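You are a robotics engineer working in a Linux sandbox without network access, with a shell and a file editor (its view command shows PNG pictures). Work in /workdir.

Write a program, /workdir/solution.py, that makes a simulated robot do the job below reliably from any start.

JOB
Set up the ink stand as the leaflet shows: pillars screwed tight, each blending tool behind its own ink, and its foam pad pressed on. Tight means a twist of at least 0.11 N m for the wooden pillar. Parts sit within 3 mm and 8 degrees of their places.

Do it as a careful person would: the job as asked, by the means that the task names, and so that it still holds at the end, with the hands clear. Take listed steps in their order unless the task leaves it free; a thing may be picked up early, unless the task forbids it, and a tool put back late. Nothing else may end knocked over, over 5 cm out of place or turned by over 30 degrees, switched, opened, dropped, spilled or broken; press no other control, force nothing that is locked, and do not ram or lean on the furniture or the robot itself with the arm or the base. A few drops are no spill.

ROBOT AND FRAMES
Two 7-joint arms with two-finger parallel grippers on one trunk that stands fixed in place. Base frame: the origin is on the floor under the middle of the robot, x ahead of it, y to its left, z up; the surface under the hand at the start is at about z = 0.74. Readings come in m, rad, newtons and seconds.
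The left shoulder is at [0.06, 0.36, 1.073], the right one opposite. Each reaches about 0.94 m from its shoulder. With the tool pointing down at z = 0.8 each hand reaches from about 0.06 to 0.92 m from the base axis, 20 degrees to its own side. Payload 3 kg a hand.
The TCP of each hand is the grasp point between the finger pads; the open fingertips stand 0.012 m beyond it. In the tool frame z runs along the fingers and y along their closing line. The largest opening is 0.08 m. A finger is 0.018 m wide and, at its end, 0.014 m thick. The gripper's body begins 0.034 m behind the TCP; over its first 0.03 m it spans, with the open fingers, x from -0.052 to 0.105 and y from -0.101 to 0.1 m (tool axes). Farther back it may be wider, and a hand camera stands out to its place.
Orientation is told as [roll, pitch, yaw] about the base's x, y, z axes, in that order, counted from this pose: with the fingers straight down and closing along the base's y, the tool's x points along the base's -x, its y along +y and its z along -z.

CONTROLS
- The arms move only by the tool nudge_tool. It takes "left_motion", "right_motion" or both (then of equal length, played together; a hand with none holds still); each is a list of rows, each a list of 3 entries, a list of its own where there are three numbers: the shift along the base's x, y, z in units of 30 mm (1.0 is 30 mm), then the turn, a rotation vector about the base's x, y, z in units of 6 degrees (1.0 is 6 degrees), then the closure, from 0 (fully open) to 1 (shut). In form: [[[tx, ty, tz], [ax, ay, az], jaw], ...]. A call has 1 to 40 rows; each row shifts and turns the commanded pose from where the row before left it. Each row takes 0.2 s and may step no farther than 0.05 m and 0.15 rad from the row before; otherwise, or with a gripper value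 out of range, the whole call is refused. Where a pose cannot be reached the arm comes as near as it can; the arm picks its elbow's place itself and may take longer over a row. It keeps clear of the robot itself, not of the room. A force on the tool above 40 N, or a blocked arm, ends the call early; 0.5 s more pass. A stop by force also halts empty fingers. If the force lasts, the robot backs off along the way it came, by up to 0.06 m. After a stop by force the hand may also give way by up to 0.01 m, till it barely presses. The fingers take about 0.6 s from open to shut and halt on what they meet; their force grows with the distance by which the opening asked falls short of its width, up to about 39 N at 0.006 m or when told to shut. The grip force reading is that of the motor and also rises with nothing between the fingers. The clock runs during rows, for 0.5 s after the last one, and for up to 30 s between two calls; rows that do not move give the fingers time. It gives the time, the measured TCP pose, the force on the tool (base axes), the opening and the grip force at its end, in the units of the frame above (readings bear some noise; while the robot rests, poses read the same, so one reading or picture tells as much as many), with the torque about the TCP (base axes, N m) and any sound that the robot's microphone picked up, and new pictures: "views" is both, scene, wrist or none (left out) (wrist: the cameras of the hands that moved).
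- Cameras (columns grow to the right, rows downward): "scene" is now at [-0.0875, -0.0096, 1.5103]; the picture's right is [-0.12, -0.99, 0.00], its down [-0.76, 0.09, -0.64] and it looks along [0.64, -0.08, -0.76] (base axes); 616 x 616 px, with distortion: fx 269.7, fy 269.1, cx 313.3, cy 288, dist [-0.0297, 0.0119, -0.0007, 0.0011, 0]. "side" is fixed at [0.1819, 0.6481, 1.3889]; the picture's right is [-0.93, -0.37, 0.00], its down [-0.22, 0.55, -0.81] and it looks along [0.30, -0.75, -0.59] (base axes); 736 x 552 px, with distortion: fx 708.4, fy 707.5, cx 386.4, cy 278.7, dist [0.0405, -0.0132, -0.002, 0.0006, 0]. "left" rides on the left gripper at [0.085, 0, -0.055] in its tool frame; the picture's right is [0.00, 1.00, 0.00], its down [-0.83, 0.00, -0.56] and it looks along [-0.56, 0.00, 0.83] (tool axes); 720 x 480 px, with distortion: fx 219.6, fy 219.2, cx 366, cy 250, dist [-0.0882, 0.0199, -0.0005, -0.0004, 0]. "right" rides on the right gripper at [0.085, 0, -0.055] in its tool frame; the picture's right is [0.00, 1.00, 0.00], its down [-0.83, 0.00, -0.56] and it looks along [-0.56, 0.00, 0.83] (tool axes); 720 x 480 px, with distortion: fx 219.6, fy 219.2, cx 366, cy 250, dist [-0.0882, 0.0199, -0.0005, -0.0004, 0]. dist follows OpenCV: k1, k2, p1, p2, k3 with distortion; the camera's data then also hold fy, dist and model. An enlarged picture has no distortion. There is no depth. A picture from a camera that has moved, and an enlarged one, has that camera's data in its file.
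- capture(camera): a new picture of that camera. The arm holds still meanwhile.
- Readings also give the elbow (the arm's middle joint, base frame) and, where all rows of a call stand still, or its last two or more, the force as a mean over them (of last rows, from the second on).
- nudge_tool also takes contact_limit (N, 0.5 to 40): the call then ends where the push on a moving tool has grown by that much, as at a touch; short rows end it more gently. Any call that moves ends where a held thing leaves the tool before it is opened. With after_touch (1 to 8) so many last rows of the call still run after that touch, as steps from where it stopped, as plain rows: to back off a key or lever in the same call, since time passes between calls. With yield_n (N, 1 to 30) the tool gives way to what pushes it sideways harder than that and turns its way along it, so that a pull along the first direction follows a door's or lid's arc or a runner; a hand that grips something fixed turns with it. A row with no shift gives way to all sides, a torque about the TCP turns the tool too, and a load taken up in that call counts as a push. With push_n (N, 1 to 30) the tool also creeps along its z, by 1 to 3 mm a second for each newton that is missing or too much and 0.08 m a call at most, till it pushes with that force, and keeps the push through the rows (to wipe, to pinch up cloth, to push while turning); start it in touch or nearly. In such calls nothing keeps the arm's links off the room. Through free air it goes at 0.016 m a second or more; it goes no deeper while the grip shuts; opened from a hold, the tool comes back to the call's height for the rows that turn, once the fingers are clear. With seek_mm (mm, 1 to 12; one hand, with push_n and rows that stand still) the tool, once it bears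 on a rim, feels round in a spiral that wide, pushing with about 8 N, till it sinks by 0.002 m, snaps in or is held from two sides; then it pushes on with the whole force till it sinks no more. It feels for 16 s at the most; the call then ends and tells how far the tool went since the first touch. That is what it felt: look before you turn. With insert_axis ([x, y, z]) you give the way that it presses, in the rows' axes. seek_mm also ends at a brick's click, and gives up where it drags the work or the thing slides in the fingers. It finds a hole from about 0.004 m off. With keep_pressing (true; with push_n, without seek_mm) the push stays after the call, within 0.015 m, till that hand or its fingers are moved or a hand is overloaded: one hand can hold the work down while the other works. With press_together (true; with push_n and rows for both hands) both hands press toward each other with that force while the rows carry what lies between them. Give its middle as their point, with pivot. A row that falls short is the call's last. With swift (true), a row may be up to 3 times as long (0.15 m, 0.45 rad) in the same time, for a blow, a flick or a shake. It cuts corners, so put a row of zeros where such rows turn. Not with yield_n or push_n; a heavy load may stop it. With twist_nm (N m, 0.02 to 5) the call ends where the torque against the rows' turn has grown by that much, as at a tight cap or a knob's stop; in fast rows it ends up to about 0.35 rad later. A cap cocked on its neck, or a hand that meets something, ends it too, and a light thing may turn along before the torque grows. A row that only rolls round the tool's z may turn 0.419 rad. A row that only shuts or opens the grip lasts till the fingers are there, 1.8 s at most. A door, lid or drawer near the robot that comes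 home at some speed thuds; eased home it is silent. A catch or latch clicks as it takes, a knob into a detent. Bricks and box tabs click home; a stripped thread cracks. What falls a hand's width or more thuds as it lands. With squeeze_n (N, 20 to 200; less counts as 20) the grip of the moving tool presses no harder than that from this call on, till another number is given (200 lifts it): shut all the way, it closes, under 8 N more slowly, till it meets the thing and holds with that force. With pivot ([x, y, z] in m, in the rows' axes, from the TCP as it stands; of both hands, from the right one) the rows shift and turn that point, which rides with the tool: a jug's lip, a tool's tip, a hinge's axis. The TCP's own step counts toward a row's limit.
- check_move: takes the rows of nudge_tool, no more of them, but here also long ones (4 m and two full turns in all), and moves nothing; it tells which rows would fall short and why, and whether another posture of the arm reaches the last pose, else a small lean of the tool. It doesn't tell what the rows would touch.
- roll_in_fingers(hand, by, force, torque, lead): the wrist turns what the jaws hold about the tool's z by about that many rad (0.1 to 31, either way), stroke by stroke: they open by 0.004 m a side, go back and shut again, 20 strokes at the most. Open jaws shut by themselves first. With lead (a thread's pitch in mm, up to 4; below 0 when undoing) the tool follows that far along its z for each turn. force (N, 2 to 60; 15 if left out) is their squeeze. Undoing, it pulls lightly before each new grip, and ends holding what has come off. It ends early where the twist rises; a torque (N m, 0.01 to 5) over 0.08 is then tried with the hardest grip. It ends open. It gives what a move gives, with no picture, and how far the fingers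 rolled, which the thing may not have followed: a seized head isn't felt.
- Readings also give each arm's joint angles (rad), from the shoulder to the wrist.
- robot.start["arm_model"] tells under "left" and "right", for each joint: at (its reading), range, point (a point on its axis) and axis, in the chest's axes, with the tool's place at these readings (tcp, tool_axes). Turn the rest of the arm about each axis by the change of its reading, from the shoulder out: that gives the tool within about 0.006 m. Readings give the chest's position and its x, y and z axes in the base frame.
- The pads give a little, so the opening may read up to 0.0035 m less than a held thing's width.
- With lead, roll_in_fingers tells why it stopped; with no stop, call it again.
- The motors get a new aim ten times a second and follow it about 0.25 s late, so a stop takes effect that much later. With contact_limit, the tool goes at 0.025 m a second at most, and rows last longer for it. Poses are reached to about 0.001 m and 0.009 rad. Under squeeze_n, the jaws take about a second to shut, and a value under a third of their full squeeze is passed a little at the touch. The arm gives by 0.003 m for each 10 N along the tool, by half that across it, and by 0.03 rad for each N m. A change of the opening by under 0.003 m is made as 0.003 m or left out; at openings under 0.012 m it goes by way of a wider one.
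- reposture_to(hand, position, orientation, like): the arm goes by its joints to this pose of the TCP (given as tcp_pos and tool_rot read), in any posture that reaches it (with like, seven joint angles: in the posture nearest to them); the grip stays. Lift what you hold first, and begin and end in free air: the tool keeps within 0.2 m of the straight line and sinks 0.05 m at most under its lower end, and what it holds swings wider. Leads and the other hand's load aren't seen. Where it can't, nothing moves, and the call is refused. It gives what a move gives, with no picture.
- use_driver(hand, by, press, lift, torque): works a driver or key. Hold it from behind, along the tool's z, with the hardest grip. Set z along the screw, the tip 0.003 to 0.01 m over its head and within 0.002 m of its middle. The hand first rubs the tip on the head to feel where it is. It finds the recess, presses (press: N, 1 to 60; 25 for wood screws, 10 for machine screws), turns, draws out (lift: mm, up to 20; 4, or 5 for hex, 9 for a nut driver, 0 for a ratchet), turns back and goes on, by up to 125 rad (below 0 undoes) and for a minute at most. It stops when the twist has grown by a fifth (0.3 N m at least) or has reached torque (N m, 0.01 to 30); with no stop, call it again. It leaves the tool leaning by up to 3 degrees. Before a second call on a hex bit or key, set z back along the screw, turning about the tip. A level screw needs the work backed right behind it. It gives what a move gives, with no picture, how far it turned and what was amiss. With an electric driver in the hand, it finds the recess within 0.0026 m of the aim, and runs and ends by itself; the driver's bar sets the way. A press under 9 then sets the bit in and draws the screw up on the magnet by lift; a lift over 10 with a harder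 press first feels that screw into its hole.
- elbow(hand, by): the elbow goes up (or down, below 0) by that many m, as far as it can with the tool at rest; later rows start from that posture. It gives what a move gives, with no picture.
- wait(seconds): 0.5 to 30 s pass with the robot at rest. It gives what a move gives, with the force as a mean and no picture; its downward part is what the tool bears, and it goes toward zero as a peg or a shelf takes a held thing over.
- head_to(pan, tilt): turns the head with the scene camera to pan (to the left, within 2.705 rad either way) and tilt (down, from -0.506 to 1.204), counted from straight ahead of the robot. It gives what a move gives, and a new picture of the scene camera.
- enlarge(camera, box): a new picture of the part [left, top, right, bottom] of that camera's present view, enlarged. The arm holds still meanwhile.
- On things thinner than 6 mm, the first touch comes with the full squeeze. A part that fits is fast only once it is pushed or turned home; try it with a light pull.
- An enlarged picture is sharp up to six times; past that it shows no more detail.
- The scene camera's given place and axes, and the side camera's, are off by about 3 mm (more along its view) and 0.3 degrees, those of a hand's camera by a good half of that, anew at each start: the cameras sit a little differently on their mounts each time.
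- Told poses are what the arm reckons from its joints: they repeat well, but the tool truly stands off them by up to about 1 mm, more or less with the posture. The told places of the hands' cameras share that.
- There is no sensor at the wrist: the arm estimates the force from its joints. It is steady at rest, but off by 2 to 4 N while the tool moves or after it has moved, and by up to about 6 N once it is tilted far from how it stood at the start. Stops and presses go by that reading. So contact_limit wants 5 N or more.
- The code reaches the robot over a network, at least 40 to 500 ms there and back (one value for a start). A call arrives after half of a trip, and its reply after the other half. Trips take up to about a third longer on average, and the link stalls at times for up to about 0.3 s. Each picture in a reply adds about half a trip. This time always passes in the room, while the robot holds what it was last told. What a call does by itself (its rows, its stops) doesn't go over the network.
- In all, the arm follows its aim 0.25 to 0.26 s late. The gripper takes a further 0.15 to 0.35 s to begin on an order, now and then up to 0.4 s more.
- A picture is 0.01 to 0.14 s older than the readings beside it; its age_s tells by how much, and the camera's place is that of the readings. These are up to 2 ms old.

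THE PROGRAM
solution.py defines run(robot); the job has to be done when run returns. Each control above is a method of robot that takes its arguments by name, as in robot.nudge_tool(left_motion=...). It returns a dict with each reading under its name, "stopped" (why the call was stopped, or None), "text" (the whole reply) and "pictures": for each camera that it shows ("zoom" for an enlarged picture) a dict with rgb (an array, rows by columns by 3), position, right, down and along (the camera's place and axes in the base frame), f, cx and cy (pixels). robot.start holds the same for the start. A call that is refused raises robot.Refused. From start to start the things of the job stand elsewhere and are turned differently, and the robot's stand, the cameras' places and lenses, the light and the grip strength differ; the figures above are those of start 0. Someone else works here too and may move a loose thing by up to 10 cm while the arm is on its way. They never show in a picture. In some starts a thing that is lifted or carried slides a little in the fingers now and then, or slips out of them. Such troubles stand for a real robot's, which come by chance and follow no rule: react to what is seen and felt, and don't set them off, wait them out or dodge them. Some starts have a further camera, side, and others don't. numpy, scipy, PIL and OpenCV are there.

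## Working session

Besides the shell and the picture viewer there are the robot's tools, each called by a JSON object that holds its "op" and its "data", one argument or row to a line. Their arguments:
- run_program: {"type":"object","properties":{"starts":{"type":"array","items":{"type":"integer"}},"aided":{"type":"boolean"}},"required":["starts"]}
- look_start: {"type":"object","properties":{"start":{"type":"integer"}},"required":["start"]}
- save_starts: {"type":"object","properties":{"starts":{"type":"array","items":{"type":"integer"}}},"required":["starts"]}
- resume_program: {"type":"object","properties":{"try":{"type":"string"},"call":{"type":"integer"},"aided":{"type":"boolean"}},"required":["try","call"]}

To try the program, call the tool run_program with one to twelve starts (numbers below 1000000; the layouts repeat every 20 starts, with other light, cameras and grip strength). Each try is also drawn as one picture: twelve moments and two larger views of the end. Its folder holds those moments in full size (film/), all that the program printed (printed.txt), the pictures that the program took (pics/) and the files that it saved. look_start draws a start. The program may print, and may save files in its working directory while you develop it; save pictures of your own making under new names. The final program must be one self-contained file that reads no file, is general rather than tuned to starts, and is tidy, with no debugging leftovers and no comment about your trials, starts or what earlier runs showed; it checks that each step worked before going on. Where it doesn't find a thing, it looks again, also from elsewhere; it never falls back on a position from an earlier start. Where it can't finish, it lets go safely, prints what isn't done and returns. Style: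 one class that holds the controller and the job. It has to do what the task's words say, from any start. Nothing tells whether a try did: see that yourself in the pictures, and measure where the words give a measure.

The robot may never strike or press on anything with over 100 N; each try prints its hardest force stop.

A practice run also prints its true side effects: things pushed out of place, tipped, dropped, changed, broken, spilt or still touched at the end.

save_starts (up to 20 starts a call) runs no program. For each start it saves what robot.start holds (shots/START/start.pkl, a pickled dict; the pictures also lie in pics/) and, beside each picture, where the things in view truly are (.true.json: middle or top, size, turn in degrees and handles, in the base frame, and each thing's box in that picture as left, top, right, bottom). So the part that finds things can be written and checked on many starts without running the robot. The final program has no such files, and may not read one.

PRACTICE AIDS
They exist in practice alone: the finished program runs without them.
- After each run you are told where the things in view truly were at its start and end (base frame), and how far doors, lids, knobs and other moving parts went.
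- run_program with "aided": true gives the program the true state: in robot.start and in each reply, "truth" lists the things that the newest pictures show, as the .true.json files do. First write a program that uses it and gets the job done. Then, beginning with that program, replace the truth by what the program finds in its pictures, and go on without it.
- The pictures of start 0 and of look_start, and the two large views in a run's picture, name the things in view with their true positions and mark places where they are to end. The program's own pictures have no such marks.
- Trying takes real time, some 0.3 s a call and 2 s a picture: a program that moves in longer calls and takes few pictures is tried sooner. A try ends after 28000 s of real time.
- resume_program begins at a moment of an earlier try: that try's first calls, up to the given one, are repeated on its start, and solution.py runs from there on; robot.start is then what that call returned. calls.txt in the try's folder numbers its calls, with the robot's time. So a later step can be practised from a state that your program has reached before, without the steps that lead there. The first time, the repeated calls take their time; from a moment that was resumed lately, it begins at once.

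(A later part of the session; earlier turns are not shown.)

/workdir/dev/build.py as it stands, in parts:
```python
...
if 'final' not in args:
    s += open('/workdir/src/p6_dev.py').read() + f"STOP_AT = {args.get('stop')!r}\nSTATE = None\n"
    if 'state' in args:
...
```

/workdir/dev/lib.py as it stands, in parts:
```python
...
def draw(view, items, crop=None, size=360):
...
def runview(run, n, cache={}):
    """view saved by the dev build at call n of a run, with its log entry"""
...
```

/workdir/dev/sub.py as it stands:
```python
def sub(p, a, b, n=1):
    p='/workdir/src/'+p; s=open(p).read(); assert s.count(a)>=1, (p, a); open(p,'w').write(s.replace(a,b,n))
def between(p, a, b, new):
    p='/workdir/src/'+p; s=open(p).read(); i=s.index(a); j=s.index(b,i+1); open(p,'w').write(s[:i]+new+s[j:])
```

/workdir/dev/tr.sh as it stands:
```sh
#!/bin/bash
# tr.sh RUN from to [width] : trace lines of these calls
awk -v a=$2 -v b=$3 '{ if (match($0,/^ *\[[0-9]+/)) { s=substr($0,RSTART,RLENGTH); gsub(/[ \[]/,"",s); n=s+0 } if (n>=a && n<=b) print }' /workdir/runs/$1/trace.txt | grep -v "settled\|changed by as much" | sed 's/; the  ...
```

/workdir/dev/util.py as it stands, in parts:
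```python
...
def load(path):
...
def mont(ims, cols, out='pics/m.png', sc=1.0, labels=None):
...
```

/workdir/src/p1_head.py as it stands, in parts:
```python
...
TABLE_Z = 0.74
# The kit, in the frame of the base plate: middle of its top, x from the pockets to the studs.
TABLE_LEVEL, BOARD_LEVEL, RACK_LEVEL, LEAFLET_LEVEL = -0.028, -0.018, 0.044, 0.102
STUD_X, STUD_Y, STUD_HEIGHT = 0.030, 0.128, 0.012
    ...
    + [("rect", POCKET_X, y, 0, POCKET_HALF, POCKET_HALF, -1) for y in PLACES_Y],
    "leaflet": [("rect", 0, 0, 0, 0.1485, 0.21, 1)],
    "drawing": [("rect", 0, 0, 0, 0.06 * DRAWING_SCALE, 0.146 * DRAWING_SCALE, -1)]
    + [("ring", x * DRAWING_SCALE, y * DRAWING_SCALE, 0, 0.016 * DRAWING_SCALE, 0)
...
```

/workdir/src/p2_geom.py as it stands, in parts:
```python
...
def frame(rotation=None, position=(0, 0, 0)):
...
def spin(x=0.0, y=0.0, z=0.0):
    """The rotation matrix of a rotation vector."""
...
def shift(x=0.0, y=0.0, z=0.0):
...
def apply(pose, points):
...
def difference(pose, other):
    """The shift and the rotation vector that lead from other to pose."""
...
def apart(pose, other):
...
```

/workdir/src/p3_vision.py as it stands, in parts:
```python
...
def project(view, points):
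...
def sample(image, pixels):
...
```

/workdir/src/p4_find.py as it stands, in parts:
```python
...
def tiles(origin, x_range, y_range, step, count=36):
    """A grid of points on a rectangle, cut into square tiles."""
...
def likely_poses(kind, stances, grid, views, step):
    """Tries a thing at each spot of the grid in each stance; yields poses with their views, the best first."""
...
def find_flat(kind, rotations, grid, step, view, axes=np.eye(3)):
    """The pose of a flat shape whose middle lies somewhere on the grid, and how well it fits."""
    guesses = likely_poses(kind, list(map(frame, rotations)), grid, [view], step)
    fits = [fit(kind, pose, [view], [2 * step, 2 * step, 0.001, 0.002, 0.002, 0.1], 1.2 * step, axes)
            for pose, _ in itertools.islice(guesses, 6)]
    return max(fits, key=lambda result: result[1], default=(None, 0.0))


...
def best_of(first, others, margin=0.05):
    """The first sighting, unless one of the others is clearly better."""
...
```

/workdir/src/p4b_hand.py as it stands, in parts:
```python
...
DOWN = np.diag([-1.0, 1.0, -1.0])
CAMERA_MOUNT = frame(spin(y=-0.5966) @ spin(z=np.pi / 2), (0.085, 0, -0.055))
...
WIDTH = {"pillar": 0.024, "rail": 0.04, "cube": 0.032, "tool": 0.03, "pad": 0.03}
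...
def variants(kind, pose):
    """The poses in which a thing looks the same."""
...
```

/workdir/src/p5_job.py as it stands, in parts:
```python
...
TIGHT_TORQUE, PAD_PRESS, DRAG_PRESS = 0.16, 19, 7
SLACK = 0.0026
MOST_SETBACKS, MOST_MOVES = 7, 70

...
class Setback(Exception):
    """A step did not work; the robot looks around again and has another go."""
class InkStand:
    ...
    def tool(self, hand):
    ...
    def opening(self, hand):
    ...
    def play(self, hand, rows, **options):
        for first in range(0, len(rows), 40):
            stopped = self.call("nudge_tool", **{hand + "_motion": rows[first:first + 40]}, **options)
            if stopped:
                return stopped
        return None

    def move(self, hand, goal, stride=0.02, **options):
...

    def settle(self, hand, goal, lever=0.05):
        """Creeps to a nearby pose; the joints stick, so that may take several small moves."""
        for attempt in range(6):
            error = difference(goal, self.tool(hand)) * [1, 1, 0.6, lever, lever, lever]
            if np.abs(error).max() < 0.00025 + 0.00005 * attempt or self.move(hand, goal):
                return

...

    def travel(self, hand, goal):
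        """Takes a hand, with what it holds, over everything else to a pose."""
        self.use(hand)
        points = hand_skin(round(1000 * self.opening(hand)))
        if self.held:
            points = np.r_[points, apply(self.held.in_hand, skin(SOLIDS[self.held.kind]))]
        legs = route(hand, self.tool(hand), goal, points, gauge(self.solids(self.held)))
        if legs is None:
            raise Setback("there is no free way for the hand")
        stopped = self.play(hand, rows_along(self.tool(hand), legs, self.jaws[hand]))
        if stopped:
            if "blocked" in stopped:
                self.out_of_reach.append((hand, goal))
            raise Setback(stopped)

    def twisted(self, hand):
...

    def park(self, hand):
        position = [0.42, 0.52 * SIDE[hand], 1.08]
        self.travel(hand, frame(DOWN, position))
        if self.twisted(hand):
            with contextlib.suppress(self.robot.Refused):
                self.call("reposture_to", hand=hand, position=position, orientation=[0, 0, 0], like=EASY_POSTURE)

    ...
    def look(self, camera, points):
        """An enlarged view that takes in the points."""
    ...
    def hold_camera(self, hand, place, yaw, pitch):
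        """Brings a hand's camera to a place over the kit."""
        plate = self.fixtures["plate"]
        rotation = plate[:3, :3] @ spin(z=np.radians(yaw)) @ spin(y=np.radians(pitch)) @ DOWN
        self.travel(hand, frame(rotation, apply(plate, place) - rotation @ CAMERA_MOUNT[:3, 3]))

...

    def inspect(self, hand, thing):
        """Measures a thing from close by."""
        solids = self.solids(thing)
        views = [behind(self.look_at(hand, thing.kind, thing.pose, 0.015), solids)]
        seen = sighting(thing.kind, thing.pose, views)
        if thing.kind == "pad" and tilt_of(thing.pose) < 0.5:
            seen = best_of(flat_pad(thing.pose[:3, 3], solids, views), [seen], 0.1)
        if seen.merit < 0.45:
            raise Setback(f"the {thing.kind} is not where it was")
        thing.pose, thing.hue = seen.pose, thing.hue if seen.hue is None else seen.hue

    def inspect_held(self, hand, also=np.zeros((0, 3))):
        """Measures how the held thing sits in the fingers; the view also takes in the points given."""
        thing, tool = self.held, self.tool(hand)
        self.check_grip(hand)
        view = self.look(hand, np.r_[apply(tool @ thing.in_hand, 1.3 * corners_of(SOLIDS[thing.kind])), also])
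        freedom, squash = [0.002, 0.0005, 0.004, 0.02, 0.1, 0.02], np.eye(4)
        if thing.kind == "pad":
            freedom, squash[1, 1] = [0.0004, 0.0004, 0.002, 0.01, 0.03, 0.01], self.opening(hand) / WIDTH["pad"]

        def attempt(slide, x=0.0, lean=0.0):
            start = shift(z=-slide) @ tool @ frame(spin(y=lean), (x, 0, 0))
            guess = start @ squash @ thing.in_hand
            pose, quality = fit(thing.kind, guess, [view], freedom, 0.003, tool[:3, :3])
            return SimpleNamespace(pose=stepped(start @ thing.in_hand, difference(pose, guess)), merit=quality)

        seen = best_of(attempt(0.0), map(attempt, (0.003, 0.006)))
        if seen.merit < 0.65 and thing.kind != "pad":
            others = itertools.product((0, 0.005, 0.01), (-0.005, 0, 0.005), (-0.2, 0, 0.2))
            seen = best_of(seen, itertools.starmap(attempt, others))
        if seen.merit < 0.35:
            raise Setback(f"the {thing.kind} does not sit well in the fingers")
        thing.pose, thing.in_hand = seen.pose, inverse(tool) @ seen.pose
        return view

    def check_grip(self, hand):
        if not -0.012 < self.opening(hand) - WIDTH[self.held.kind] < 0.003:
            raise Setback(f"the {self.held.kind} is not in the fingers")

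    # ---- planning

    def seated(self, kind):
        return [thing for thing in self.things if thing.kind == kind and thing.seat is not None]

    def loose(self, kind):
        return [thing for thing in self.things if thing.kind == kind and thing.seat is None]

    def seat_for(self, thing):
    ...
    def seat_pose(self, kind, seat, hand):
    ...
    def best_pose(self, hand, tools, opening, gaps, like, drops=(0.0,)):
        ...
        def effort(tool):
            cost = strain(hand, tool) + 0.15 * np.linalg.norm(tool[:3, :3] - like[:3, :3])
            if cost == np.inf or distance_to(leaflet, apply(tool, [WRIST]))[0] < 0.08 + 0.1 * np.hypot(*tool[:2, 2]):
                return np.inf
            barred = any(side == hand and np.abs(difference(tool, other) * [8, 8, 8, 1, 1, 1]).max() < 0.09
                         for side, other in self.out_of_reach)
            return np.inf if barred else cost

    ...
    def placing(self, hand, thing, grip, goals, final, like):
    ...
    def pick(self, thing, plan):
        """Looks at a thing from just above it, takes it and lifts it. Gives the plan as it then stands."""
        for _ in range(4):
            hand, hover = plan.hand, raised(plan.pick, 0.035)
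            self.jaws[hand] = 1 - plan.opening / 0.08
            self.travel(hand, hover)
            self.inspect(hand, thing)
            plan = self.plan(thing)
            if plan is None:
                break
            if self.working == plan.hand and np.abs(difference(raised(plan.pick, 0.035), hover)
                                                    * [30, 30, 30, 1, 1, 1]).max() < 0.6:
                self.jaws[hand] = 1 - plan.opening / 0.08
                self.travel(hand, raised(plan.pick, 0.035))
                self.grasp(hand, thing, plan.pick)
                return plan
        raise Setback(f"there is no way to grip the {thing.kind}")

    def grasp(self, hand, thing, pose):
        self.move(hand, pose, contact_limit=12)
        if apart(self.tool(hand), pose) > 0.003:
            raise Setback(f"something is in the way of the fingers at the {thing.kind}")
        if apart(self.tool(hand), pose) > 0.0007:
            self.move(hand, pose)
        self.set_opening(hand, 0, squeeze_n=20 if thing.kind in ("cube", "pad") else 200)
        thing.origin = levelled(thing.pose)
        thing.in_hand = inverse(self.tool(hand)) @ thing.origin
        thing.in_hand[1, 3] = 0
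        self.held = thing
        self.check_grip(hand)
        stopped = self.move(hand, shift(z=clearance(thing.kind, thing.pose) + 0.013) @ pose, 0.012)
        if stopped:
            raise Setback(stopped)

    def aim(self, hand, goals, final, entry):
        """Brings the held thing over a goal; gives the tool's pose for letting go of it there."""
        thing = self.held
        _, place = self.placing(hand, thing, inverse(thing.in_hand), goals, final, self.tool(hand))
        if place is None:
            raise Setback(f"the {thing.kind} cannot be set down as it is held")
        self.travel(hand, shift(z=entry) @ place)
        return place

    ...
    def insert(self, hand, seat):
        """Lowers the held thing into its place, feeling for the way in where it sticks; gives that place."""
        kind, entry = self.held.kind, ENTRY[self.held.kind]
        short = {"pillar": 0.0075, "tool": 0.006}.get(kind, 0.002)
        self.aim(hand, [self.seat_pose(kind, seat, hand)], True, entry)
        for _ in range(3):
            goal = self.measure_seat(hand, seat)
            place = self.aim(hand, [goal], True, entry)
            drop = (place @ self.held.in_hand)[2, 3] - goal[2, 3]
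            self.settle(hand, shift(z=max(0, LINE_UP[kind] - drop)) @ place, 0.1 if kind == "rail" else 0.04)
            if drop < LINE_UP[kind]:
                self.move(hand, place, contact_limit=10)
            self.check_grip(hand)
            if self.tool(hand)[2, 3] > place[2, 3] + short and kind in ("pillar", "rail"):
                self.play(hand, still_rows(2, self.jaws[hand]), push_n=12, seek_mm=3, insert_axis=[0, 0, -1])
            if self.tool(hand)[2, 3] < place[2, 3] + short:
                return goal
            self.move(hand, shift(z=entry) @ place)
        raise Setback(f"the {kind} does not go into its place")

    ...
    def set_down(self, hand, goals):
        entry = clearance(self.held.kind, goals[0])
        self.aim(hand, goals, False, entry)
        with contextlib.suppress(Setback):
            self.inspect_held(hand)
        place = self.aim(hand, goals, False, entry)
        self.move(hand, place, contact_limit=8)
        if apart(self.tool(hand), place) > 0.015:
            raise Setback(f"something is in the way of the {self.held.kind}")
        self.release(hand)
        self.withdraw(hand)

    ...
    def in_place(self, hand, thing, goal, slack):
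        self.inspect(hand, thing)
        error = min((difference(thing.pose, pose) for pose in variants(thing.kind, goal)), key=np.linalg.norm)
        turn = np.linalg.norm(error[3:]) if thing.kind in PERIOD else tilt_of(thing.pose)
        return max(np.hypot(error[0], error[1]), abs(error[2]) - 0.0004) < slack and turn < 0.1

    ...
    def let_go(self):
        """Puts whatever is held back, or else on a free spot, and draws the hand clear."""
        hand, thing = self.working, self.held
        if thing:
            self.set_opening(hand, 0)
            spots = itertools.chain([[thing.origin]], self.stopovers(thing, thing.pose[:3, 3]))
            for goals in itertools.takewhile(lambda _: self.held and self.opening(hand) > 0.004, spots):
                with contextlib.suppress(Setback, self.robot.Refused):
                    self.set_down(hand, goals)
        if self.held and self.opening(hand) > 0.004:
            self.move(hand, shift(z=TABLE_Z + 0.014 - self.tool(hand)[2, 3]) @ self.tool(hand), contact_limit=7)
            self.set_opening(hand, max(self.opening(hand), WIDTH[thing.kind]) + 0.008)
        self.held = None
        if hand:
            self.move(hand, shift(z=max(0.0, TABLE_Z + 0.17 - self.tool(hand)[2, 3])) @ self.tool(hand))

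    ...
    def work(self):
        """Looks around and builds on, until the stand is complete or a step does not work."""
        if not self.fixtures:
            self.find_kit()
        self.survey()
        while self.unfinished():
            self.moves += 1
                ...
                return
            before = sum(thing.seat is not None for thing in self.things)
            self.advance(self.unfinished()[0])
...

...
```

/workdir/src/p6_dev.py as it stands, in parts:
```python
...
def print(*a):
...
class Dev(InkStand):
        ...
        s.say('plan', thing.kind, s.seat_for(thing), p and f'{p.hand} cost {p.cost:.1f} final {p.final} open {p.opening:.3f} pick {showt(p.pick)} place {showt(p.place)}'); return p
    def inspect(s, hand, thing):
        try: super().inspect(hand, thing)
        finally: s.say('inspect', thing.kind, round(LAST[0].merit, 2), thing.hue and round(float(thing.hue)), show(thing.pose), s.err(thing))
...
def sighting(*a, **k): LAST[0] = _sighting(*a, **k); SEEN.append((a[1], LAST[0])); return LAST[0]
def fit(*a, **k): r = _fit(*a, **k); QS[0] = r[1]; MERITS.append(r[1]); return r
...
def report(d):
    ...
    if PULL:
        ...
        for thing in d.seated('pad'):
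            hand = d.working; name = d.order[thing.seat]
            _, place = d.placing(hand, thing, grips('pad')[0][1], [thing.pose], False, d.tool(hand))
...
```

View /workdir/pics/m.png

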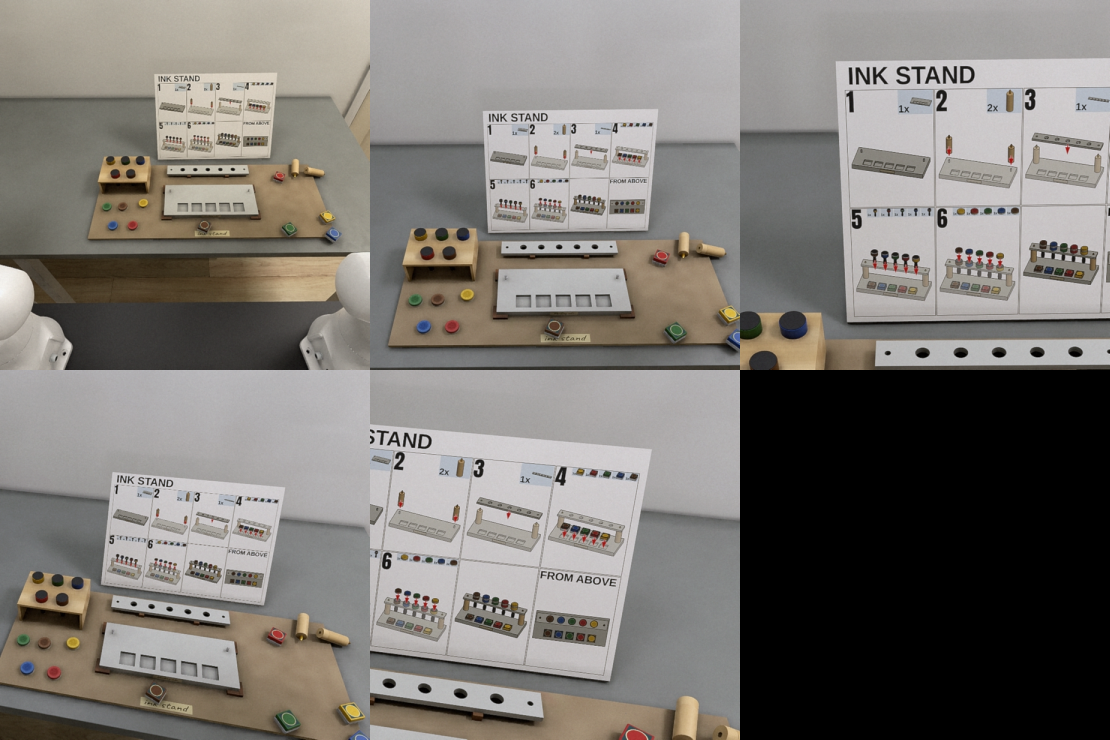

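```bash
cd /workdir && cat > /tmp/a.py <<'E'
import sys,re; sys.path.insert(0,'/workdir/dev')
from lib import *
ims=[]
for run in ['014_start6','014_start1','014_start4']:
    log=pickle.load(open(f'runs/{run}/log.pkl','rb'))[0]
    ns=[n for n in log if log[n]['camera']=='scene']
    view,e=runview(run,ns[0])
    plate,q=find_flat("plate", [spin(z=a) for a in np.linspace(-0.6, 0.6, 17)], tiles(shift(z=TABLE_Z - TABLE_LEVEL), (0.3, 0.85), (-0.4, 0.4), 0.01), 0.01, view)
    view,e=runview(run,ns[1])
    leans = [plate[:3, :3] @ spin(z=a) @ spin(y=-np.pi / 3) for a in np.linspace(-0.4, 0.4, 17)]
    grid = tiles(plate @ shift(z=LEAFLET_LEVEL), (0.15, 0.5), (-0.35, 0.35), 0.01); R=[]
    for g,_ in itertools.islice(likely_poses('leaflet',list(map(frame,leans)),grid,[view],.01),10):
        p,q=fit('leaflet',g,[view],[.02,.02,.001,.002,.002,.1],.012); print(run,(inverse(plate)@g)[:2,3].round(3),(inverse(plate)@p)[:3,3].round(3),round(q,2)); R.append((q,p))
    ims.append(draw(view,[('leaflet',max(R,key=lambda r:r[0])[1])],(apply(plate,[.3,-.03,.1]),.33),480))
mont(ims,3)
E
OMP_NUM_THREADS=1 python /tmp/a.py
```

```text
014_start6 [ 0.29 -0.03] [ 0.285 -0.03   0.102] 0.55
014_start6 [ 0.29 -0.03] [ 0.285 -0.03   0.102] 0.55
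014_start6 [ 0.29 -0.03] [ 0.292 -0.027  0.102] 0.54
014_start6 [0.29 0.08] [0.295 0.08  0.102] 0.43
014_start6 [0.29 0.08] [0.296 0.08  0.102] 0.63
014_start6 [0.3  0.08] [0.296 0.08  0.102] 0.63
014_start6 [ 0.29 -0.14] [ 0.287 -0.138  0.102] 0.39
014_start6 [ 0.3  -0.14] [ 0.299 -0.138  0.102] 0.58
014_start6 [ 0.3  -0.14] [ 0.296 -0.137  0.102] 0.39
014_start6 [0.29 0.18] [0.294 0.182 0.102] 0.53
014_start1 [ 0.32 -0.01] [ 0.317 -0.009  0.102] 0.5
014_start1 [ 0.32 -0.01] [ 0.316 -0.007  0.102] 0.6
014_start1 [ 0.32 -0.01] [ 0.317 -0.009  0.102] 0.5
014_start1 [0.31 0.1 ] [0.306 0.096 0.102] 0.61
014_start1 [0.3  0.09] [0.298 0.096 0.102] 0.38
014_start1 [0.31 0.1 ] [0.306 0.096 0.102] 0.61
014_start1 [ 0.34 -0.12] [ 0.34  -0.118  0.102] 0.56
014_start1 [ 0.34 -0.12] [ 0.34  -0.118  0.102] 0.56
014_start1 [ 0.34 -0.11] [ 0.338 -0.115  0.102] 0.36
014_start1 [ 0.24 -0.02] [ 0.241 -0.017  0.102] 0.25
014_start4 [ 0.28 -0.12] [ 0.277 -0.117  0.102] 0.59
014_start4 [ 0.29 -0.12] [ 0.289 -0.121  0.102] 0.8
014_start4 [ 0.28 -0.12] [ 0.282 -0.118  0.102] 0.52
014_start4 [ 0.29 -0.01] [ 0.292 -0.008  0.102] 0.59
014_start4 [ 0.29 -0.01] [ 0.292 -0.008  0.102] 0.59
014_start4 [ 0.28 -0.23] [ 0.286 -0.226  0.102] 0.67
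014_start4 [ 0.28 -0.23] [ 0.284 -0.226  0.102] 0.45
014_start4 [ 0.28 -0.23] [ 0.286 -0.226  0.102] 0.67
014_start4 [ 0.28 -0.01] [ 0.283 -0.009  0.102] 0.39
014_start4 [ 0.2  -0.12] [ 0.201 -0.122  0.102] 0.4
```

View /workdir/pics/m.png

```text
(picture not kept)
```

```bash
cd /workdir && cat > dev/t_leaf.py <<'E'
import sys,re; sys.path.insert(0,'/workdir/dev')
from lib import *
from multiprocessing import Pool
def job(run):
    log=pickle.load(open(f'runs/{run}/log.pkl','rb'))[0]
    ns=[n for n in log if log[n]['camera']=='scene']
    view,e=runview(run,ns[0])
    plate,q=find_flat("plate", [spin(z=a) for a in np.linspace(-0.6, 0.6, 17)], tiles(shift(z=TABLE_Z - TABLE_LEVEL), (0.3, 0.85), (-0.4, 0.4), 0.01), 0.01, view)
    view,e=runview(run,ns[1])
    leans = [plate[:3, :3] @ spin(z=a) @ spin(y=-np.pi / 3) for a in np.linspace(-0.4, 0.4, 17)]
    grid = tiles(plate @ shift(z=LEAFLET_LEVEL), (0.15, 0.5), (-0.35, 0.35), 0.01); R=[]
    for g,_ in itertools.islice(likely_poses('leaflet',list(map(frame,leans)),grid,[view],.01),9):
        p,q2=fit('leaflet',g,[view],[.02,.02,.004,.002,.002,.1],.012); R.append((q2,p))
    p=max(R[:3] if 'rect' in sys.argv else R,key=lambda r:r[0])[1]
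    X,Y=np.meshgrid(np.arange(.17,-.17,-.001),np.arange(.24,-.24,-.001),indexing='ij'); im=sample(view.image,project(view,apply(p,np.stack([X,Y,0*X],-1)))).mean(2)
    out=f'{run} plate {q:.2f} leaflet {(inverse(plate)@p)[:3,3].round(3)} best {max(r[0] for r in R):.2f} other {max([r[0] for r in R if apart(r[1],p)>.03],default=0):.2f}'
    if 'rect' in sys.argv:
        from scipy.signal import find_peaks
        a=np.median(im[200:300],0); b=np.median(im[:,60:420],1)
        out+=f'\n y {240-find_peaks(-a,prominence=9)[0]} edges {240.-np.diff(a).argmax()-.5} {240-np.argmin(a[3:]-a[:-3]+(np.arange(477)<430)*999)-1.5} x {170-find_peaks(-b,prominence=9)[0]}'
    return out
with Pool(2) as p:
    for o in p.imap(job,[r.split('/')[-1] for r in sys.argv[1:] if r!='rect']): print(o)
E
OMP_NUM_THREADS=1 python dev/t_leaf.py rect runs/014_start{1,2,3,4,6}
```

```text
014_start1 plate 0.95 leaflet [ 0.316 -0.006  0.104] best 0.66 other 0.66
 y [ 201  174  159  147  134  121   99   86   71   58   47   33   21   -4  -59  -83 -107 -210 -221] edges 210.5 -219.5 x [ 118   53   39   22  -16  -21  -75  -96 -110 -157]
014_start2 plate 0.96 leaflet [0.292 0.057 0.102] best 0.83 other 0.62
 y [ 209  196  180  169  156  143  131  107   93   79   65   54   41   28    4  -27  -99 -195 -200 -211] edges 218.5 -209.5 x [ 117  113   35   19  -17  -25  -75  -97 -111 -150 -159]
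014_start3 plate 0.95 leaflet [0.324 0.037 0.104] best 0.86 other 0.60
 y [ 211  197  184  169  159  144  132  108   95   79   69   55   43   30    5  -37  -97 -102 -200 -211] edges 220.5 -209.5 x [ 117  110   38   18  -17  -25  -75  -98 -111 -151 -160]
014_start4 plate 0.99 leaflet [ 0.289 -0.121  0.102] best 0.81 other 0.67
 y [ 219  208  195  181  169  156  141  129  106   92   78   66   52   41   29    3  -38  -99 -195 -200 -211] edges 217.5 -209.5 x [ 117   37   19  -17  -25  -75  -96 -110 -150 -159]
014_start6 plate 0.97 leaflet [ 0.278 -0.027  0.109] best 0.76 other 0.63
 y [ 200  172  161  149  136  125  100   73   60   48   35   24    0  -26 -101 -201] edges 209.5 -210.5 x [ 121   41   27  -10  -18  -68  -89 -102 -141 -150]
```

```bash
cd /workdir && PYTHONPATH=dev python - <<'E'
from sub import *
sub('p1_head.py','-0.018, 0.044, 0.102','-0.018, 0.044, 0.109')
sub('p1_head.py','''    "leaflet": [("rect", 0, 0, 0, 0.1485, 0.21, 1)],''','''    "leaflet": [("rect", 0, 0, 0, 0.1485, 0.21, 1)]
    + [("rect", x, y, 0, 0.0645, 0.0492, 1) for x in (-0.074, 0.057) for y in 0.1005 * np.arange(-1.5, 2)],''')
sub('p4_find.py','''            for pose, _ in itertools.islice(guesses, 6)]''','''            for pose, _ in itertools.islice(guesses, 9)]''')
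sub('p4_find.py','[2 * step, 2 * step, 0.001, 0.002, 0.002, 0.1]','[2 * step, 2 * step, 0.4 * step, 0.002, 0.002, 0.1]')
E
OMP_NUM_THREADS=1 python dev/t_leaf.py runs/014_* runs/012_*; dev/tr.sh 014_start6 186 262 230 | grep -v "check:\|^     \(cube\|tool\|pad\)\|rolled\|roll_in" | head -50
```

```text
014_start1 plate 0.98 leaflet [ 0.302 -0.011  0.105] best 0.81 other 0.61
014_start10 plate 0.99 leaflet [0.281 0.074 0.104] best 0.81 other 0.61
014_start2 plate 0.98 leaflet [0.274 0.059 0.104] best 0.80 other 0.60
014_start3 plate 0.99 leaflet [0.304 0.041 0.106] best 0.80 other 0.60
014_start4 plate 0.99 leaflet [ 0.274 -0.115  0.104] best 0.82 other 0.62
014_start6 plate 0.98 leaflet [ 0.28  -0.028  0.104] best 0.78 other 0.58
014_start7 plate 0.98 leaflet [0.3   0.034 0.104] best 0.81 other 0.60
014_start9 plate 0.99 leaflet [0.283 0.061 0.105] best 0.79 other 0.59
012_start0 plate 0.99 leaflet [ 0.31  -0.043  0.101] best 0.81 other 0.60
012_start16 plate 0.99 leaflet [ 0.313 -0.015  0.104] best 0.74 other 0.55
012_start5 plate 0.98 leaflet [ 0.286 -0.01   0.104] best 0.78 other 0.59
012_start8 plate 0.99 leaflet [ 0.282 -0.022  0.103] best 0.81 other 0.60
[187 358s] inspect pillar 0.98 None [514.7 -339.8 782.5] tilt 0.2 yaw -60.1 
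[189 358s] plan pillar 1 right cost 2.2 final True open 0.036 pick [514.7 -339.8 807.6] rpy [0.0 0.0 90.0] place [505.0 -207.9 825.2] rpy [0.0 -0.0 90.0]
  [194] nudge_tool stopped: stopped in row 4 (right hand): the held thing left the tool [0.514 -0.3399 0.8319] [0.897 0.314 -0.771 2.524 0.534 0.442 -1.909] [0.5 0.7 0.3]
Setback: stopped in row 4 (right hand): the held thing left the tool
[196 367s] held pillar None open 0.005 change [0.0 0.0 0.0] [-0.0 0.0 0.0] 
  [197] nudge_tool stopped: stopped in row 2 (right hand): the force on the tool passed its limit at 45 N (the readings are from after the stop) [0.5176 -0.3392 0.8282] [0.871 0.328 -0.74 2.515 0.552 0.429 -1.92] [1.6 1.3 4.6]
[198 369s] held pillar None open 0.005 change [0.0 0.0 0.0] [-0.0 0.0 0.0] 
  [199] nudge_tool stopped: stopped in row 2 (right hand): the force on the tool passed its limit at 43 N (the readings are from after the stop) [0.5179 -0.3389 0.8282] [0.862 0.326 -0.733 2.513 0.539 0.431 -1.915] [-0.6 -0.8 6.3]
[200 372s] held pillar None open 0.005 change [0.0 0.0 0.0] [-0.0 0.0 0.0] 
  [201] nudge_tool stopped: stopped in row 2 (right hand): the force on the tool passed its limit at 49 N (the readings are from after the stop) [0.4773 -0.2815 0.8291] [1.016 0.232 -0.742 2.634 0.463 0.358 -1.716] [0.5 0.3 2.8]
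  [202] nudge_tool stopped: stopped in row 4 (right hand): the force on the tool passed its limit at 40 N (the readings are from after the stop) [0.5266 -0.3496 0.8283] [0.78 0.328 -0.682 2.489 0.515 0.436 -1.915] [0.4 -0.8 0.1]
[203 376s] held pillar None open 0.005 change [0.0 0.0 0.0] [-0.0 0.0 0.0] 
  [204] nudge_tool stopped: stopped in row 2 (right hand): the force on the tool passed its limit at 49 N (the readings are from after the stop) [0.4546 -0.3775 0.8282] [0.812 0.161 -0.775 2.726 0.382 0.321 -1.895] [-0.2 1.5 3.4]
[220 403s] survey [95.0 278.1 44.0]
     pillar 0.94 None [454.4 -377.5 783.6] tilt 0.0 yaw 0.0 
     rail 0.97 None [604.6 -80.7 764.6] tilt 1.0 yaw -0.0 | five err [-0.4 -0.7 0.6] t0
[220 403s] ADVANCE pillar
[223 437s] plan pillar 1 right cost 2.7 final True open 0.036 pick [454.4 -377.5 808.1] rpy [0.0 0.0 0.0] place [505.0 -207.9 825.2] rpy [0.0 0.0 0.0]
[225 441s] inspect pillar 0.94 None [455.6 -377.0 782.4] tilt 1.0 yaw 0.0 
[227 441s] plan pillar 1 right cost 2.0 final True open 0.036 pick [455.6 -377.0 807.6] rpy [0.0 0.0 0.0] place [505.0 -207.9 825.2] rpy [0.0 0.0 0.0]
[233 450s] held pillar [0.96 0.96] open 0.0238 change [-0.2 0.2 0.1] [-0.2 1.7 0.0] 
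[233 450s] seat shift [0.2 -0.4 -0.0 -0.0 0.0 -0.2] q 0.99
[237 455s] release at [506.9 -208.1 804.3] tilt 0.4 yaw 0.4 [0.6 0.4 -0.1] [0.981 0.307 -0.588 2.489 0.417 0.408 0.024]
[243 569s] inspect pillar 0.99 None [505.2 -208.0 800.6] tilt 0.2 yaw 0.0 
[243 569s] IN PLACE pillar [-0.1 0.3 -0.1] 0.2
[243 569s] ADVANCE rail
[245 569s] plan rail 0 right cost 2.9 final True open 0.052 pick [604.6 -80.7 774.7] rpy [0.0 0.0 90.0] place [505.0 -79.9 842.7] rpy [0.0 -0.0 90.0]
[247 572s] inspect rail 0.99 None [605.0 -80.4 764.0] tilt 0.8 yaw -0.1 | five err [-0.0 -0.4 0.0] t0
[249 572s] plan rail 0 right cost 2.8 final True open 0.052 pick [605.0 -80.4 774.7] rpy [0.0 0.0 89.9] place [505.0 -79.9 842.7] rpy [0.0 -0.0 90.0]
  [253] nudge_tool stopped: stopped in row 4 (right hand): the held thing left the tool [0.6048 -0.0806 0.7994] [0.389 0.609 0.084 1.963 -0.098 0.572 -1.028] [1.0 0.4 -0.6]
Setback: stopped in row 4 (right hand): the held thing left the tool
```

```bash
cd /workdir && awk '/ADVANCE cube/{p=1} /ADVANCE tool/{p=0} p' runs/014_start7/trace.txt | grep -v "^     \(tool\|pad\)\|ADVANCE\|settled" | sed 's/ cpu[0-9]*//; s/, / /g; s/nudge_tool stopped: stopped //; s/the force on the tool changed by as much as was asked/contact/' | cut -c1-175 | grep -B9 -A5 "Setback\|NOT IN" | head -80
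```

```text
[128 431s] held cube [0.88 0.88] open 0.0312 change [-0.1 -0.1 -0.3] [0.0 0.2 0.1] | green err [0.3 -0.5 0.3] t0
[128 431s] seat shift [-0.4 -0.5 -0.0 0.1 -0.0 -0.7] q 0.7
  [134] in row 1 (right hand): contact
[136 439s] held cube [0.87 0.87] open 0.0316 change [-0.1 0.1 -0.2] [-0.5 0.3 0.1] | green err [1.0 0.0 0.3] t1
[136 439s] seat shift [-0.3 -0.3 -0.0 0.0 -0.0 -0.4] q 0.68
  [143] in row 2 (right hand): contact
[145 447s] held cube [0.88 0.88] open 0.0316 change [-0.1 0.0 -0.2] [-0.5 -0.5 0.1] | green err [1.3 -0.1 -0.1] t1
[145 447s] seat shift [-0.1 -0.2 -0.0 0.0 0.0 -0.6] q 0.67
  [152] in row 2 (right hand): contact
Setback: the cube does not go into its place
[156 463s] held cube [0.8 0.8] open 0.0316 change [0.2 0.1 -0.2] [-0.5 0.3 0.3] | green err [0.3 0.5 0.5] t23
  [158] in row 2 (right hand): contact
[158 465s] release at [484.0 -463.7 755.3] tilt 23.6 yaw 0.1 [1.1 0.5 2.4] [0.021 0.517 -0.424 2.321 1.059 0.942 -2.855]
[174 494s] survey [94.3 277.8 44.0]
     cube 0.89 3 [299.5 -111.2 760.1] tilt 0.5 yaw 73.1 | red err [0.5 0.8 0.1] t0
--
[196 552s] plan cube 4 right cost 2.1 final True open 0.044 pick [358.2 -445.2 775.0] rpy [-0.0 -17.0 56.3] place [387.4 -167.7 786.8] rpy [0.0 -17.1 -0.1]
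[198 558s] inspect cube 0.91 46 [362.4 -440.4 760.0] tilt 0.3 yaw 57.3 | yellow err [0.4 0.6 -0.0] t0
[200 558s] plan cube 4 right cost 1.9 final True open 0.044 pick [359.4 -445.1 775.6] rpy [0.0 -17.0 57.3] place [387.4 -167.7 786.8] rpy [0.0 -17.1 -0.1]
[206 569s] held cube [0.88 0.88] open 0.0316 change [-0.0 -0.2 -0.0] [-0.2 -0.2 0.1] | yellow err [0.4 -0.8 -0.5] t0
[206 569s] seat shift [-0.5 -1.7 -0.1 0.1 -0.1 -1.0] q 0.92
[216 576s] held cube [0.88 0.88] open 0.0316 change [-0.0 -0.0 0.0] [0.0 0.0 0.0] | yellow err [0.4 0.1 0.1] t2
[216 576s] seat shift [-0.4 -1.0 0.2 0.0 -0.0 -1.1] q 0.9
[226 584s] held cube [0.88 0.88] open 0.0316 change [0.2 0.0 -0.1] [0.1 0.2 -0.0] | yellow err [1.1 -0.2 -0.3] t2
[226 584s] seat shift [-0.2 -1.3 0.1 -0.0 0.0 -0.5] q 0.9
Setback: the cube does not go into its place
[238 596s] held cube [0.87 0.87] open 0.0316 change [0.2 0.0 -0.2] [-0.1 -0.0 0.0] | yellow err [-0.3 -0.3 0.6] t0
  [240] in row 2 (right hand): contact
[240 599s] release at [362.6 -440.0 760.4] tilt 0.4 yaw 57.4 [1.8 0.3 1.1] [1.719 -0.398 -2.149 2.96 0.387 -0.084 -1.861]
[256 624s] survey [93.9 277.8 44.0]
     cube 0.87 -1 [299.0 -111.6 759.2] tilt 1.3 yaw 72.8 | red err [-0.0 0.4 -0.8] t0
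--
[316 728s] inspect cube 0.88 1 [392.4 -124.6 770.6] tilt 0.3 yaw 0.0 | red err [0.4 -0.6 -0.4] t0
[316 728s] IN PLACE cube [-0.3 -0.8 -0.0] 0.3
[318 728s] plan cube 1 right cost 2.4 final True open 0.044 pick [318.3 -56.9 775.1] rpy [0.0 -17.0 13.3] place [387.7 -35.7 795.8] rpy [0.0 -17.1 -0.1]
[320 730s] inspect cube 0.91 222 [324.4 -55.7 760.0] tilt 0.3 yaw 13.2 | blue err [1.4 0.3 -0.0] t0
[322 730s] plan cube 1 right cost 2.3 final True open 0.044 pick [318.9 -57.0 775.6] rpy [0.0 -17.0 13.2] place [387.7 -35.7 795.8] rpy [0.0 -17.1 -0.1]
[328 740s] held cube [0.88 0.88] open 0.0316 change [0.3 -0.1 -0.3] [-0.1 0.1 0.0] | blue err [0.6 -0.5 -0.5] t0
[328 740s] seat shift [-0.6 0.1 -0.0 0.0 -0.0 -0.3] q 0.8
[332 744s] release at [392.7 -35.2 780.5] tilt 0.4 yaw -0.5 [0.7 1.5 0.7] [-1.1 -0.745 2.199 2.477 1.321 0.297 -0.014]
[335 747s] inspect cube 0.81 222 [393.0 -35.4 773.9] tilt 14.0 yaw -1.7 | blue err [1.0 -0.4 -0.1] t15
[335 747s] NOT IN PLACE cube [0.3 0.1 3.2] 14.0
  [338] in row 2 (right hand): contact
  [339] pushed [0.3933 -0.0395 0.7931] [1.3 0.0 5.2] [1.53 0.08 4.51]
[342 761s] inspect cube 0.28 222 [393.0 -35.4 773.9] tilt 14.0 yaw -1.7 | blue err [0.0 0.6 2.9] t0
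Setback: the cube is not where it was
[357 792s] survey [94.0 277.8 43.9]
     cube 0.87 223 [393.4 -36.0 769.8] tilt 0.7 yaw -0.0 | blue err [0.4 -0.0 -1.2] t0
[357 792s] RESUME cube 1
[359 825s] inspect cube 0.93 221 [392.4 -36.0 771.7] tilt 0.4 yaw 0.0 | blue err [-0.6 0.0 0.7] t0
[362 827s] inspect cube 0.95 222 [392.3 -36.0 772.2] tilt 0.8 yaw 0.1 | blue err [-0.7 -0.0 1.2] t0
```

```bash
cd /workdir && for r in "118 143" "206 226"; do set -- $r; awk -v a=$1 -v b=$2 '{ if (match($0,/^ *\[[0-9]+/)) { s=substr($0,RSTART,RLENGTH); gsub(/[ \[]/,"",s); n=s+0 } if (n>=a && n<=b) print }' runs/014_start7/trace.txt | grep -v "held\|seat" | sed 's/ cpu[0-9]*//; s/, / /g' | cut -c1-170; done; grep "release at" runs/014_start7/trace.txt | sed 's/ cpu[0-9]*//; s/, / /g' | head -12 | cut -c1-150;  grep -h "NOT IN\|IN PLACE cube" runs/014_*/trace.txt | grep -c cube; grep -h "plan cube" runs/014_*/trace.txt | awk 'NR%2==0' | sed 's/.*place .[0-9.]*, [-0-9.]*, \([0-9]*\).*/\1/' | sort | uniq -c
```

```text
[119 417s] inspect cube 0.5 141 [484.6 -464.2 755.3] tilt 23.5 yaw -0.1 | green err [0.6 0.8 0.3] t23
[121 417s] plan cube 2 right cost 2.4 final True open 0.044 pick [484.6 -474.8 768.0] rpy [0.1 -34.5 89.9] place [388.5 -79.7 787.0] rpy [0.0 -11.1 -0.1]
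[133 437s] settled 4 [-0.1 -0.4 0.1 -0.7 -3.4 -2.1]
  [134] nudge_tool stopped: stopped in row 1 (right hand): the force on the tool changed by as much as was asked
[142 445s] settled 5 [0.3 -0.4 0.2 0.5 4.9 -4.4]
  [143] nudge_tool stopped: stopped in row 2 (right hand): the force on the tool changed by as much as was asked
[213 575s] settled 6 [4.6 -18.0 20.8 19.6 15.7 52.8]
[223 582s] settled 6 [2.8 -16.0 16.9 38.2 22.0 36.8]
[54 130s] release at [456.7 49.2 803.6] tilt 0.5 yaw 29.9 [9.3 -1.6 8.9] [0.304 0.501 0.476 2.161 -0.468 0.532 0.609]
[74 265s] release at [504.5 -319.4 783.0] tilt 0.3 yaw -59.9 [0.4 0.5 1.6] [1.936 1.508 -1.11 2.646 -0.546 0.028 -0.642]
[91 285s] release at [455.0 -206.9 804.4] tilt 0.2 yaw -60.2 [0.3 1.2 1.6] [0.904 0.183 -0.482 2.649 0.37 0.33 -1.48]
[112 410s] release at [454.3 -80.8 838.3] tilt 0.2 yaw -0.2 [1.1 -1.2 3.8] [0.752 0.227 -0.126 2.454 0.045 0.468 -0.986]
[158 465s] release at [484.0 -463.7 755.3] tilt 23.6 yaw 0.1 [1.1 0.5 2.4] [0.021 0.517 -0.424 2.321 1.059 0.942 -2.855]
[191 550s] release at [392.3 -80.9 771.2] tilt 0.1 yaw 179.8 [1.0 -0.1 0.9] [0.398 0.34 0.182 2.536 -1.515 0.216 2.051]
[240 599s] release at [362.6 -440.0 760.4] tilt 0.4 yaw 57.4 [1.8 0.3 1.1] [1.719 -0.398 -2.149 2.96 0.387 -0.084 -1.861]
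[273 674s] release at [392.2 6.6 771.2] tilt 0.1 yaw -0.1 [1.8 0.6 1.1] [-0.845 -1.21 1.972 2.36 1.581 0.735 0.01]
[291 699s] release at [392.7 -168.6 771.4] tilt 0.3 yaw -0.1 [1.2 -0.7 0.1] [-1.243 -0.656 2.213 2.641 1.84 0.244 -0.71]
[313 725s] release at [393.3 -123.4 779.8] tilt 0.4 yaw 0.3 [1.6 0.1 0.3] [-1.185 -0.635 2.145 2.613 1.45 0.353 -0.344]
[332 744s] release at [392.7 -35.2 780.5] tilt 0.4 yaw -0.5 [0.7 1.5 0.7] [-1.1 -0.745 2.199 2.477 1.321 0.297 -0.014]
[380 850s] release at [454.3 -125.1 849.7] tilt 0.1 yaw -0.1 [0.4 0.9 2.7] [0.36 0.607 0.565 1.895 -0.438 0.787 0.375]
41
      9 786
     17 787
      2 795
     12 796
      2 797
```

```bash
cd /workdir && PYTHONPATH=dev python - <<'E'
from sub import *
between('p5_job.py','''        if stopped:
            if "blocked" in stopped:''','''    def park(''','''        short = not stopped and np.abs(difference(goal, self.tool(hand)) * [1, 1, 1, 0.1, 0.1, 0.1]).max() > slack
        if short or "blocked" in str(stopped):
            self.out_of_reach.append((hand, goal))
        if short or stopped:
            raise Setback(stopped or f"the {hand} arm falls short")

    def twist(self, hand):
        """How far the shoulder is turned out of its easy posture."""
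        return np.abs(self.readings[hand + "_joint angles"])[[0, 2]].max()

''')
sub('p5_job.py','    def travel(self, hand, goal):','    def travel(self, hand, goal, slack=0.006):')
sub('p5_job.py','''        self.travel(hand, frame(DOWN, position))
        if self.twisted(hand):''','''        self.travel(hand, frame(DOWN, position), np.inf)
        if self.twist(hand) > 1.5:''')
sub('p5_job.py','''rotation @ CAMERA_MOUNT[:3, 3]))''','''rotation @ CAMERA_MOUNT[:3, 3]), np.inf)''')
sub('p5_job.py','''* [8, 8, 8, 1, 1, 1]).max() < 0.09''','''* [8, 8, 1, 1, 1, 1]).max() < 0.09''')
sub('p5_job.py','''    def inspect(self, hand, thing):
        """Measures a thing from close by."""''','''    def inspect(self, hand, thing, *other_poses):
        """Measures a thing from close by; it is near where it was or near one of the other poses."""''')
sub('p5_job.py','''        seen = sighting(thing.kind, thing.pose, views)
        if thing.kind == "pad"''','''        seen = best_of(sighting(thing.kind, thing.pose, views), (sighting(thing.kind, p, views) for p in other_poses))
        if thing.kind == "pad"''')
between('p5_job.py','''        self.inspect(hand, thing)
        error = min(''','''        turn = np''','''        self.inspect(hand, thing, goal)
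        error = min((difference(thing.pose, pose) for pose in variants(thing.kind, goal)), key=np.linalg.norm)
''')
between('p5_job.py','''        self.move(hand, pose, contact_limit=12)
        if apart''','''        if apart(self.tool(hand), pose) > 0.0007''','''        if not self.feel_to(hand, pose, 12, 0.003):
            raise Setback(f"something is in the way of the fingers at the {thing.kind}")
''')
sub('p5_job.py','''    def settle(self''','''    def feel_to(self, hand, goal, limit, slack):
        """Moves gently till the hand meets something; tells whether it got near enough to the goal."""
        for _ in range(2):
            self.move(hand, goal, contact_limit=limit)
            if apart(self.tool(hand), goal) < slack:
                return True
        return False

    def settle(self''')
sub('p5_job.py','''        self.aim(hand, [self.seat_pose(kind, seat, hand)], True, entry)''','''        self.aim(hand, [self.seat_pose(kind, seat, hand)], True, entry + SLIDE)''')
sub('p5_job.py','''short and kind in ("pillar", "rail"):''','''short and kind in ("pillar", "rail", "cube"):''')
between('p5_job.py','''        self.aim(hand, goals, False, entry)
        with''','''            raise Setback(f"something is in the way of the {self''','''        self.aim(hand, goals, False, entry + SLIDE)
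        with contextlib.suppress(Setback):
            self.inspect_held(hand)
        self.check_grip(hand)
        if not self.feel_to(hand, self.aim(hand, goals, False, entry + SLIDE), 8, 0.015):
''')
sub('p5_job.py','SLACK = 0.0026\n','SLACK, SLIDE = 0.0026, 0.01\n')
between('p5_job.py','''    def check_grip(''','''    # ---- planning''','''    def gripped(self, hand):
        give = 0.013 if self.held.kind == "pad" else 0.005
        return -give < self.opening(hand) - WIDTH[self.held.kind] < 0.003

    def check_grip(self, hand):
        if not self.gripped(hand):
            raise Setback(f"the {self.held.kind} is not in the fingers")

''')
sub('p5_job.py','''lambda _: self.held and self.opening(hand) > 0.004, spots)''','''lambda _: self.held and self.gripped(hand), spots)''')
sub('p5_job.py','''            self.move(hand, shift(z=TABLE_Z + 0.014 - self.tool(hand)[2, 3]) @ self.tool(hand), contact_limit=7)''','''            self.move(hand, shift(z=TABLE_Z + 0.014 - self.tool(hand)[2, 3]) @ self.tool(hand), contact_limit=8)''')
sub('p5_job.py','''        thing = self.held
        _, place = self.placing(hand, thing, inverse(thing.in_hand), goals, final, self.tool(hand))''','''        thing = self.held
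        self.check_grip(hand)
        _, place = self.placing(hand, thing, inverse(thing.in_hand), goals, final, self.tool(hand))''')
sub('p5_job.py','''            self.inspect_held(hand)
        self.check_grip(hand)
''','''            self.inspect_held(hand)
''')
sub('p5_job.py','''        self.check_grip(hand)
        view = self.look(hand, np.r_[apply(tool''','''        view = self.look(hand, np.r_[apply(tool''')
sub('p5_job.py','''            before = sum(thing.seat''','''            if self.twist(self.working) > 2.3:
                self.park(self.working)
            before = sum(thing.seat''')
sub('p6_dev.py',"hand = d.working; name","hand = 'left'; name")
sub('p6_dev.py',"""    def inspect(s, hand, thing):
        try: super().inspect(hand, thing)""","""    def inspect(s, hand, thing, *a):
        try: super().inspect(hand, thing, *a)""")
E
OMP_NUM_THREADS=1 python dev/mock.py 0 0 7; grep "ADVANCE cube" runs/014_start7/trace.txt | head -1; dev/tr.sh 014_start7 116 119
```

```text
0 ok 29s 271 calls: s s s 
7 ok 27s 247 calls: s 
[115 412s cpu96] ADVANCE cube
[117 412s] plan cube 2 right cost 2.5 final True open 0.044 pick [484.4 -473.5 767.7] rpy [0.5 -32.6 90.2] place [388.5 -79.7 787.0] rpy [0.0 -11.1 -0.1]
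[119 417s] inspect cube 0.5 141 [484.6 -464.2 755.3] tilt 23.5 yaw -0.1 | green err [0.6 0.8 0.3] t23
```

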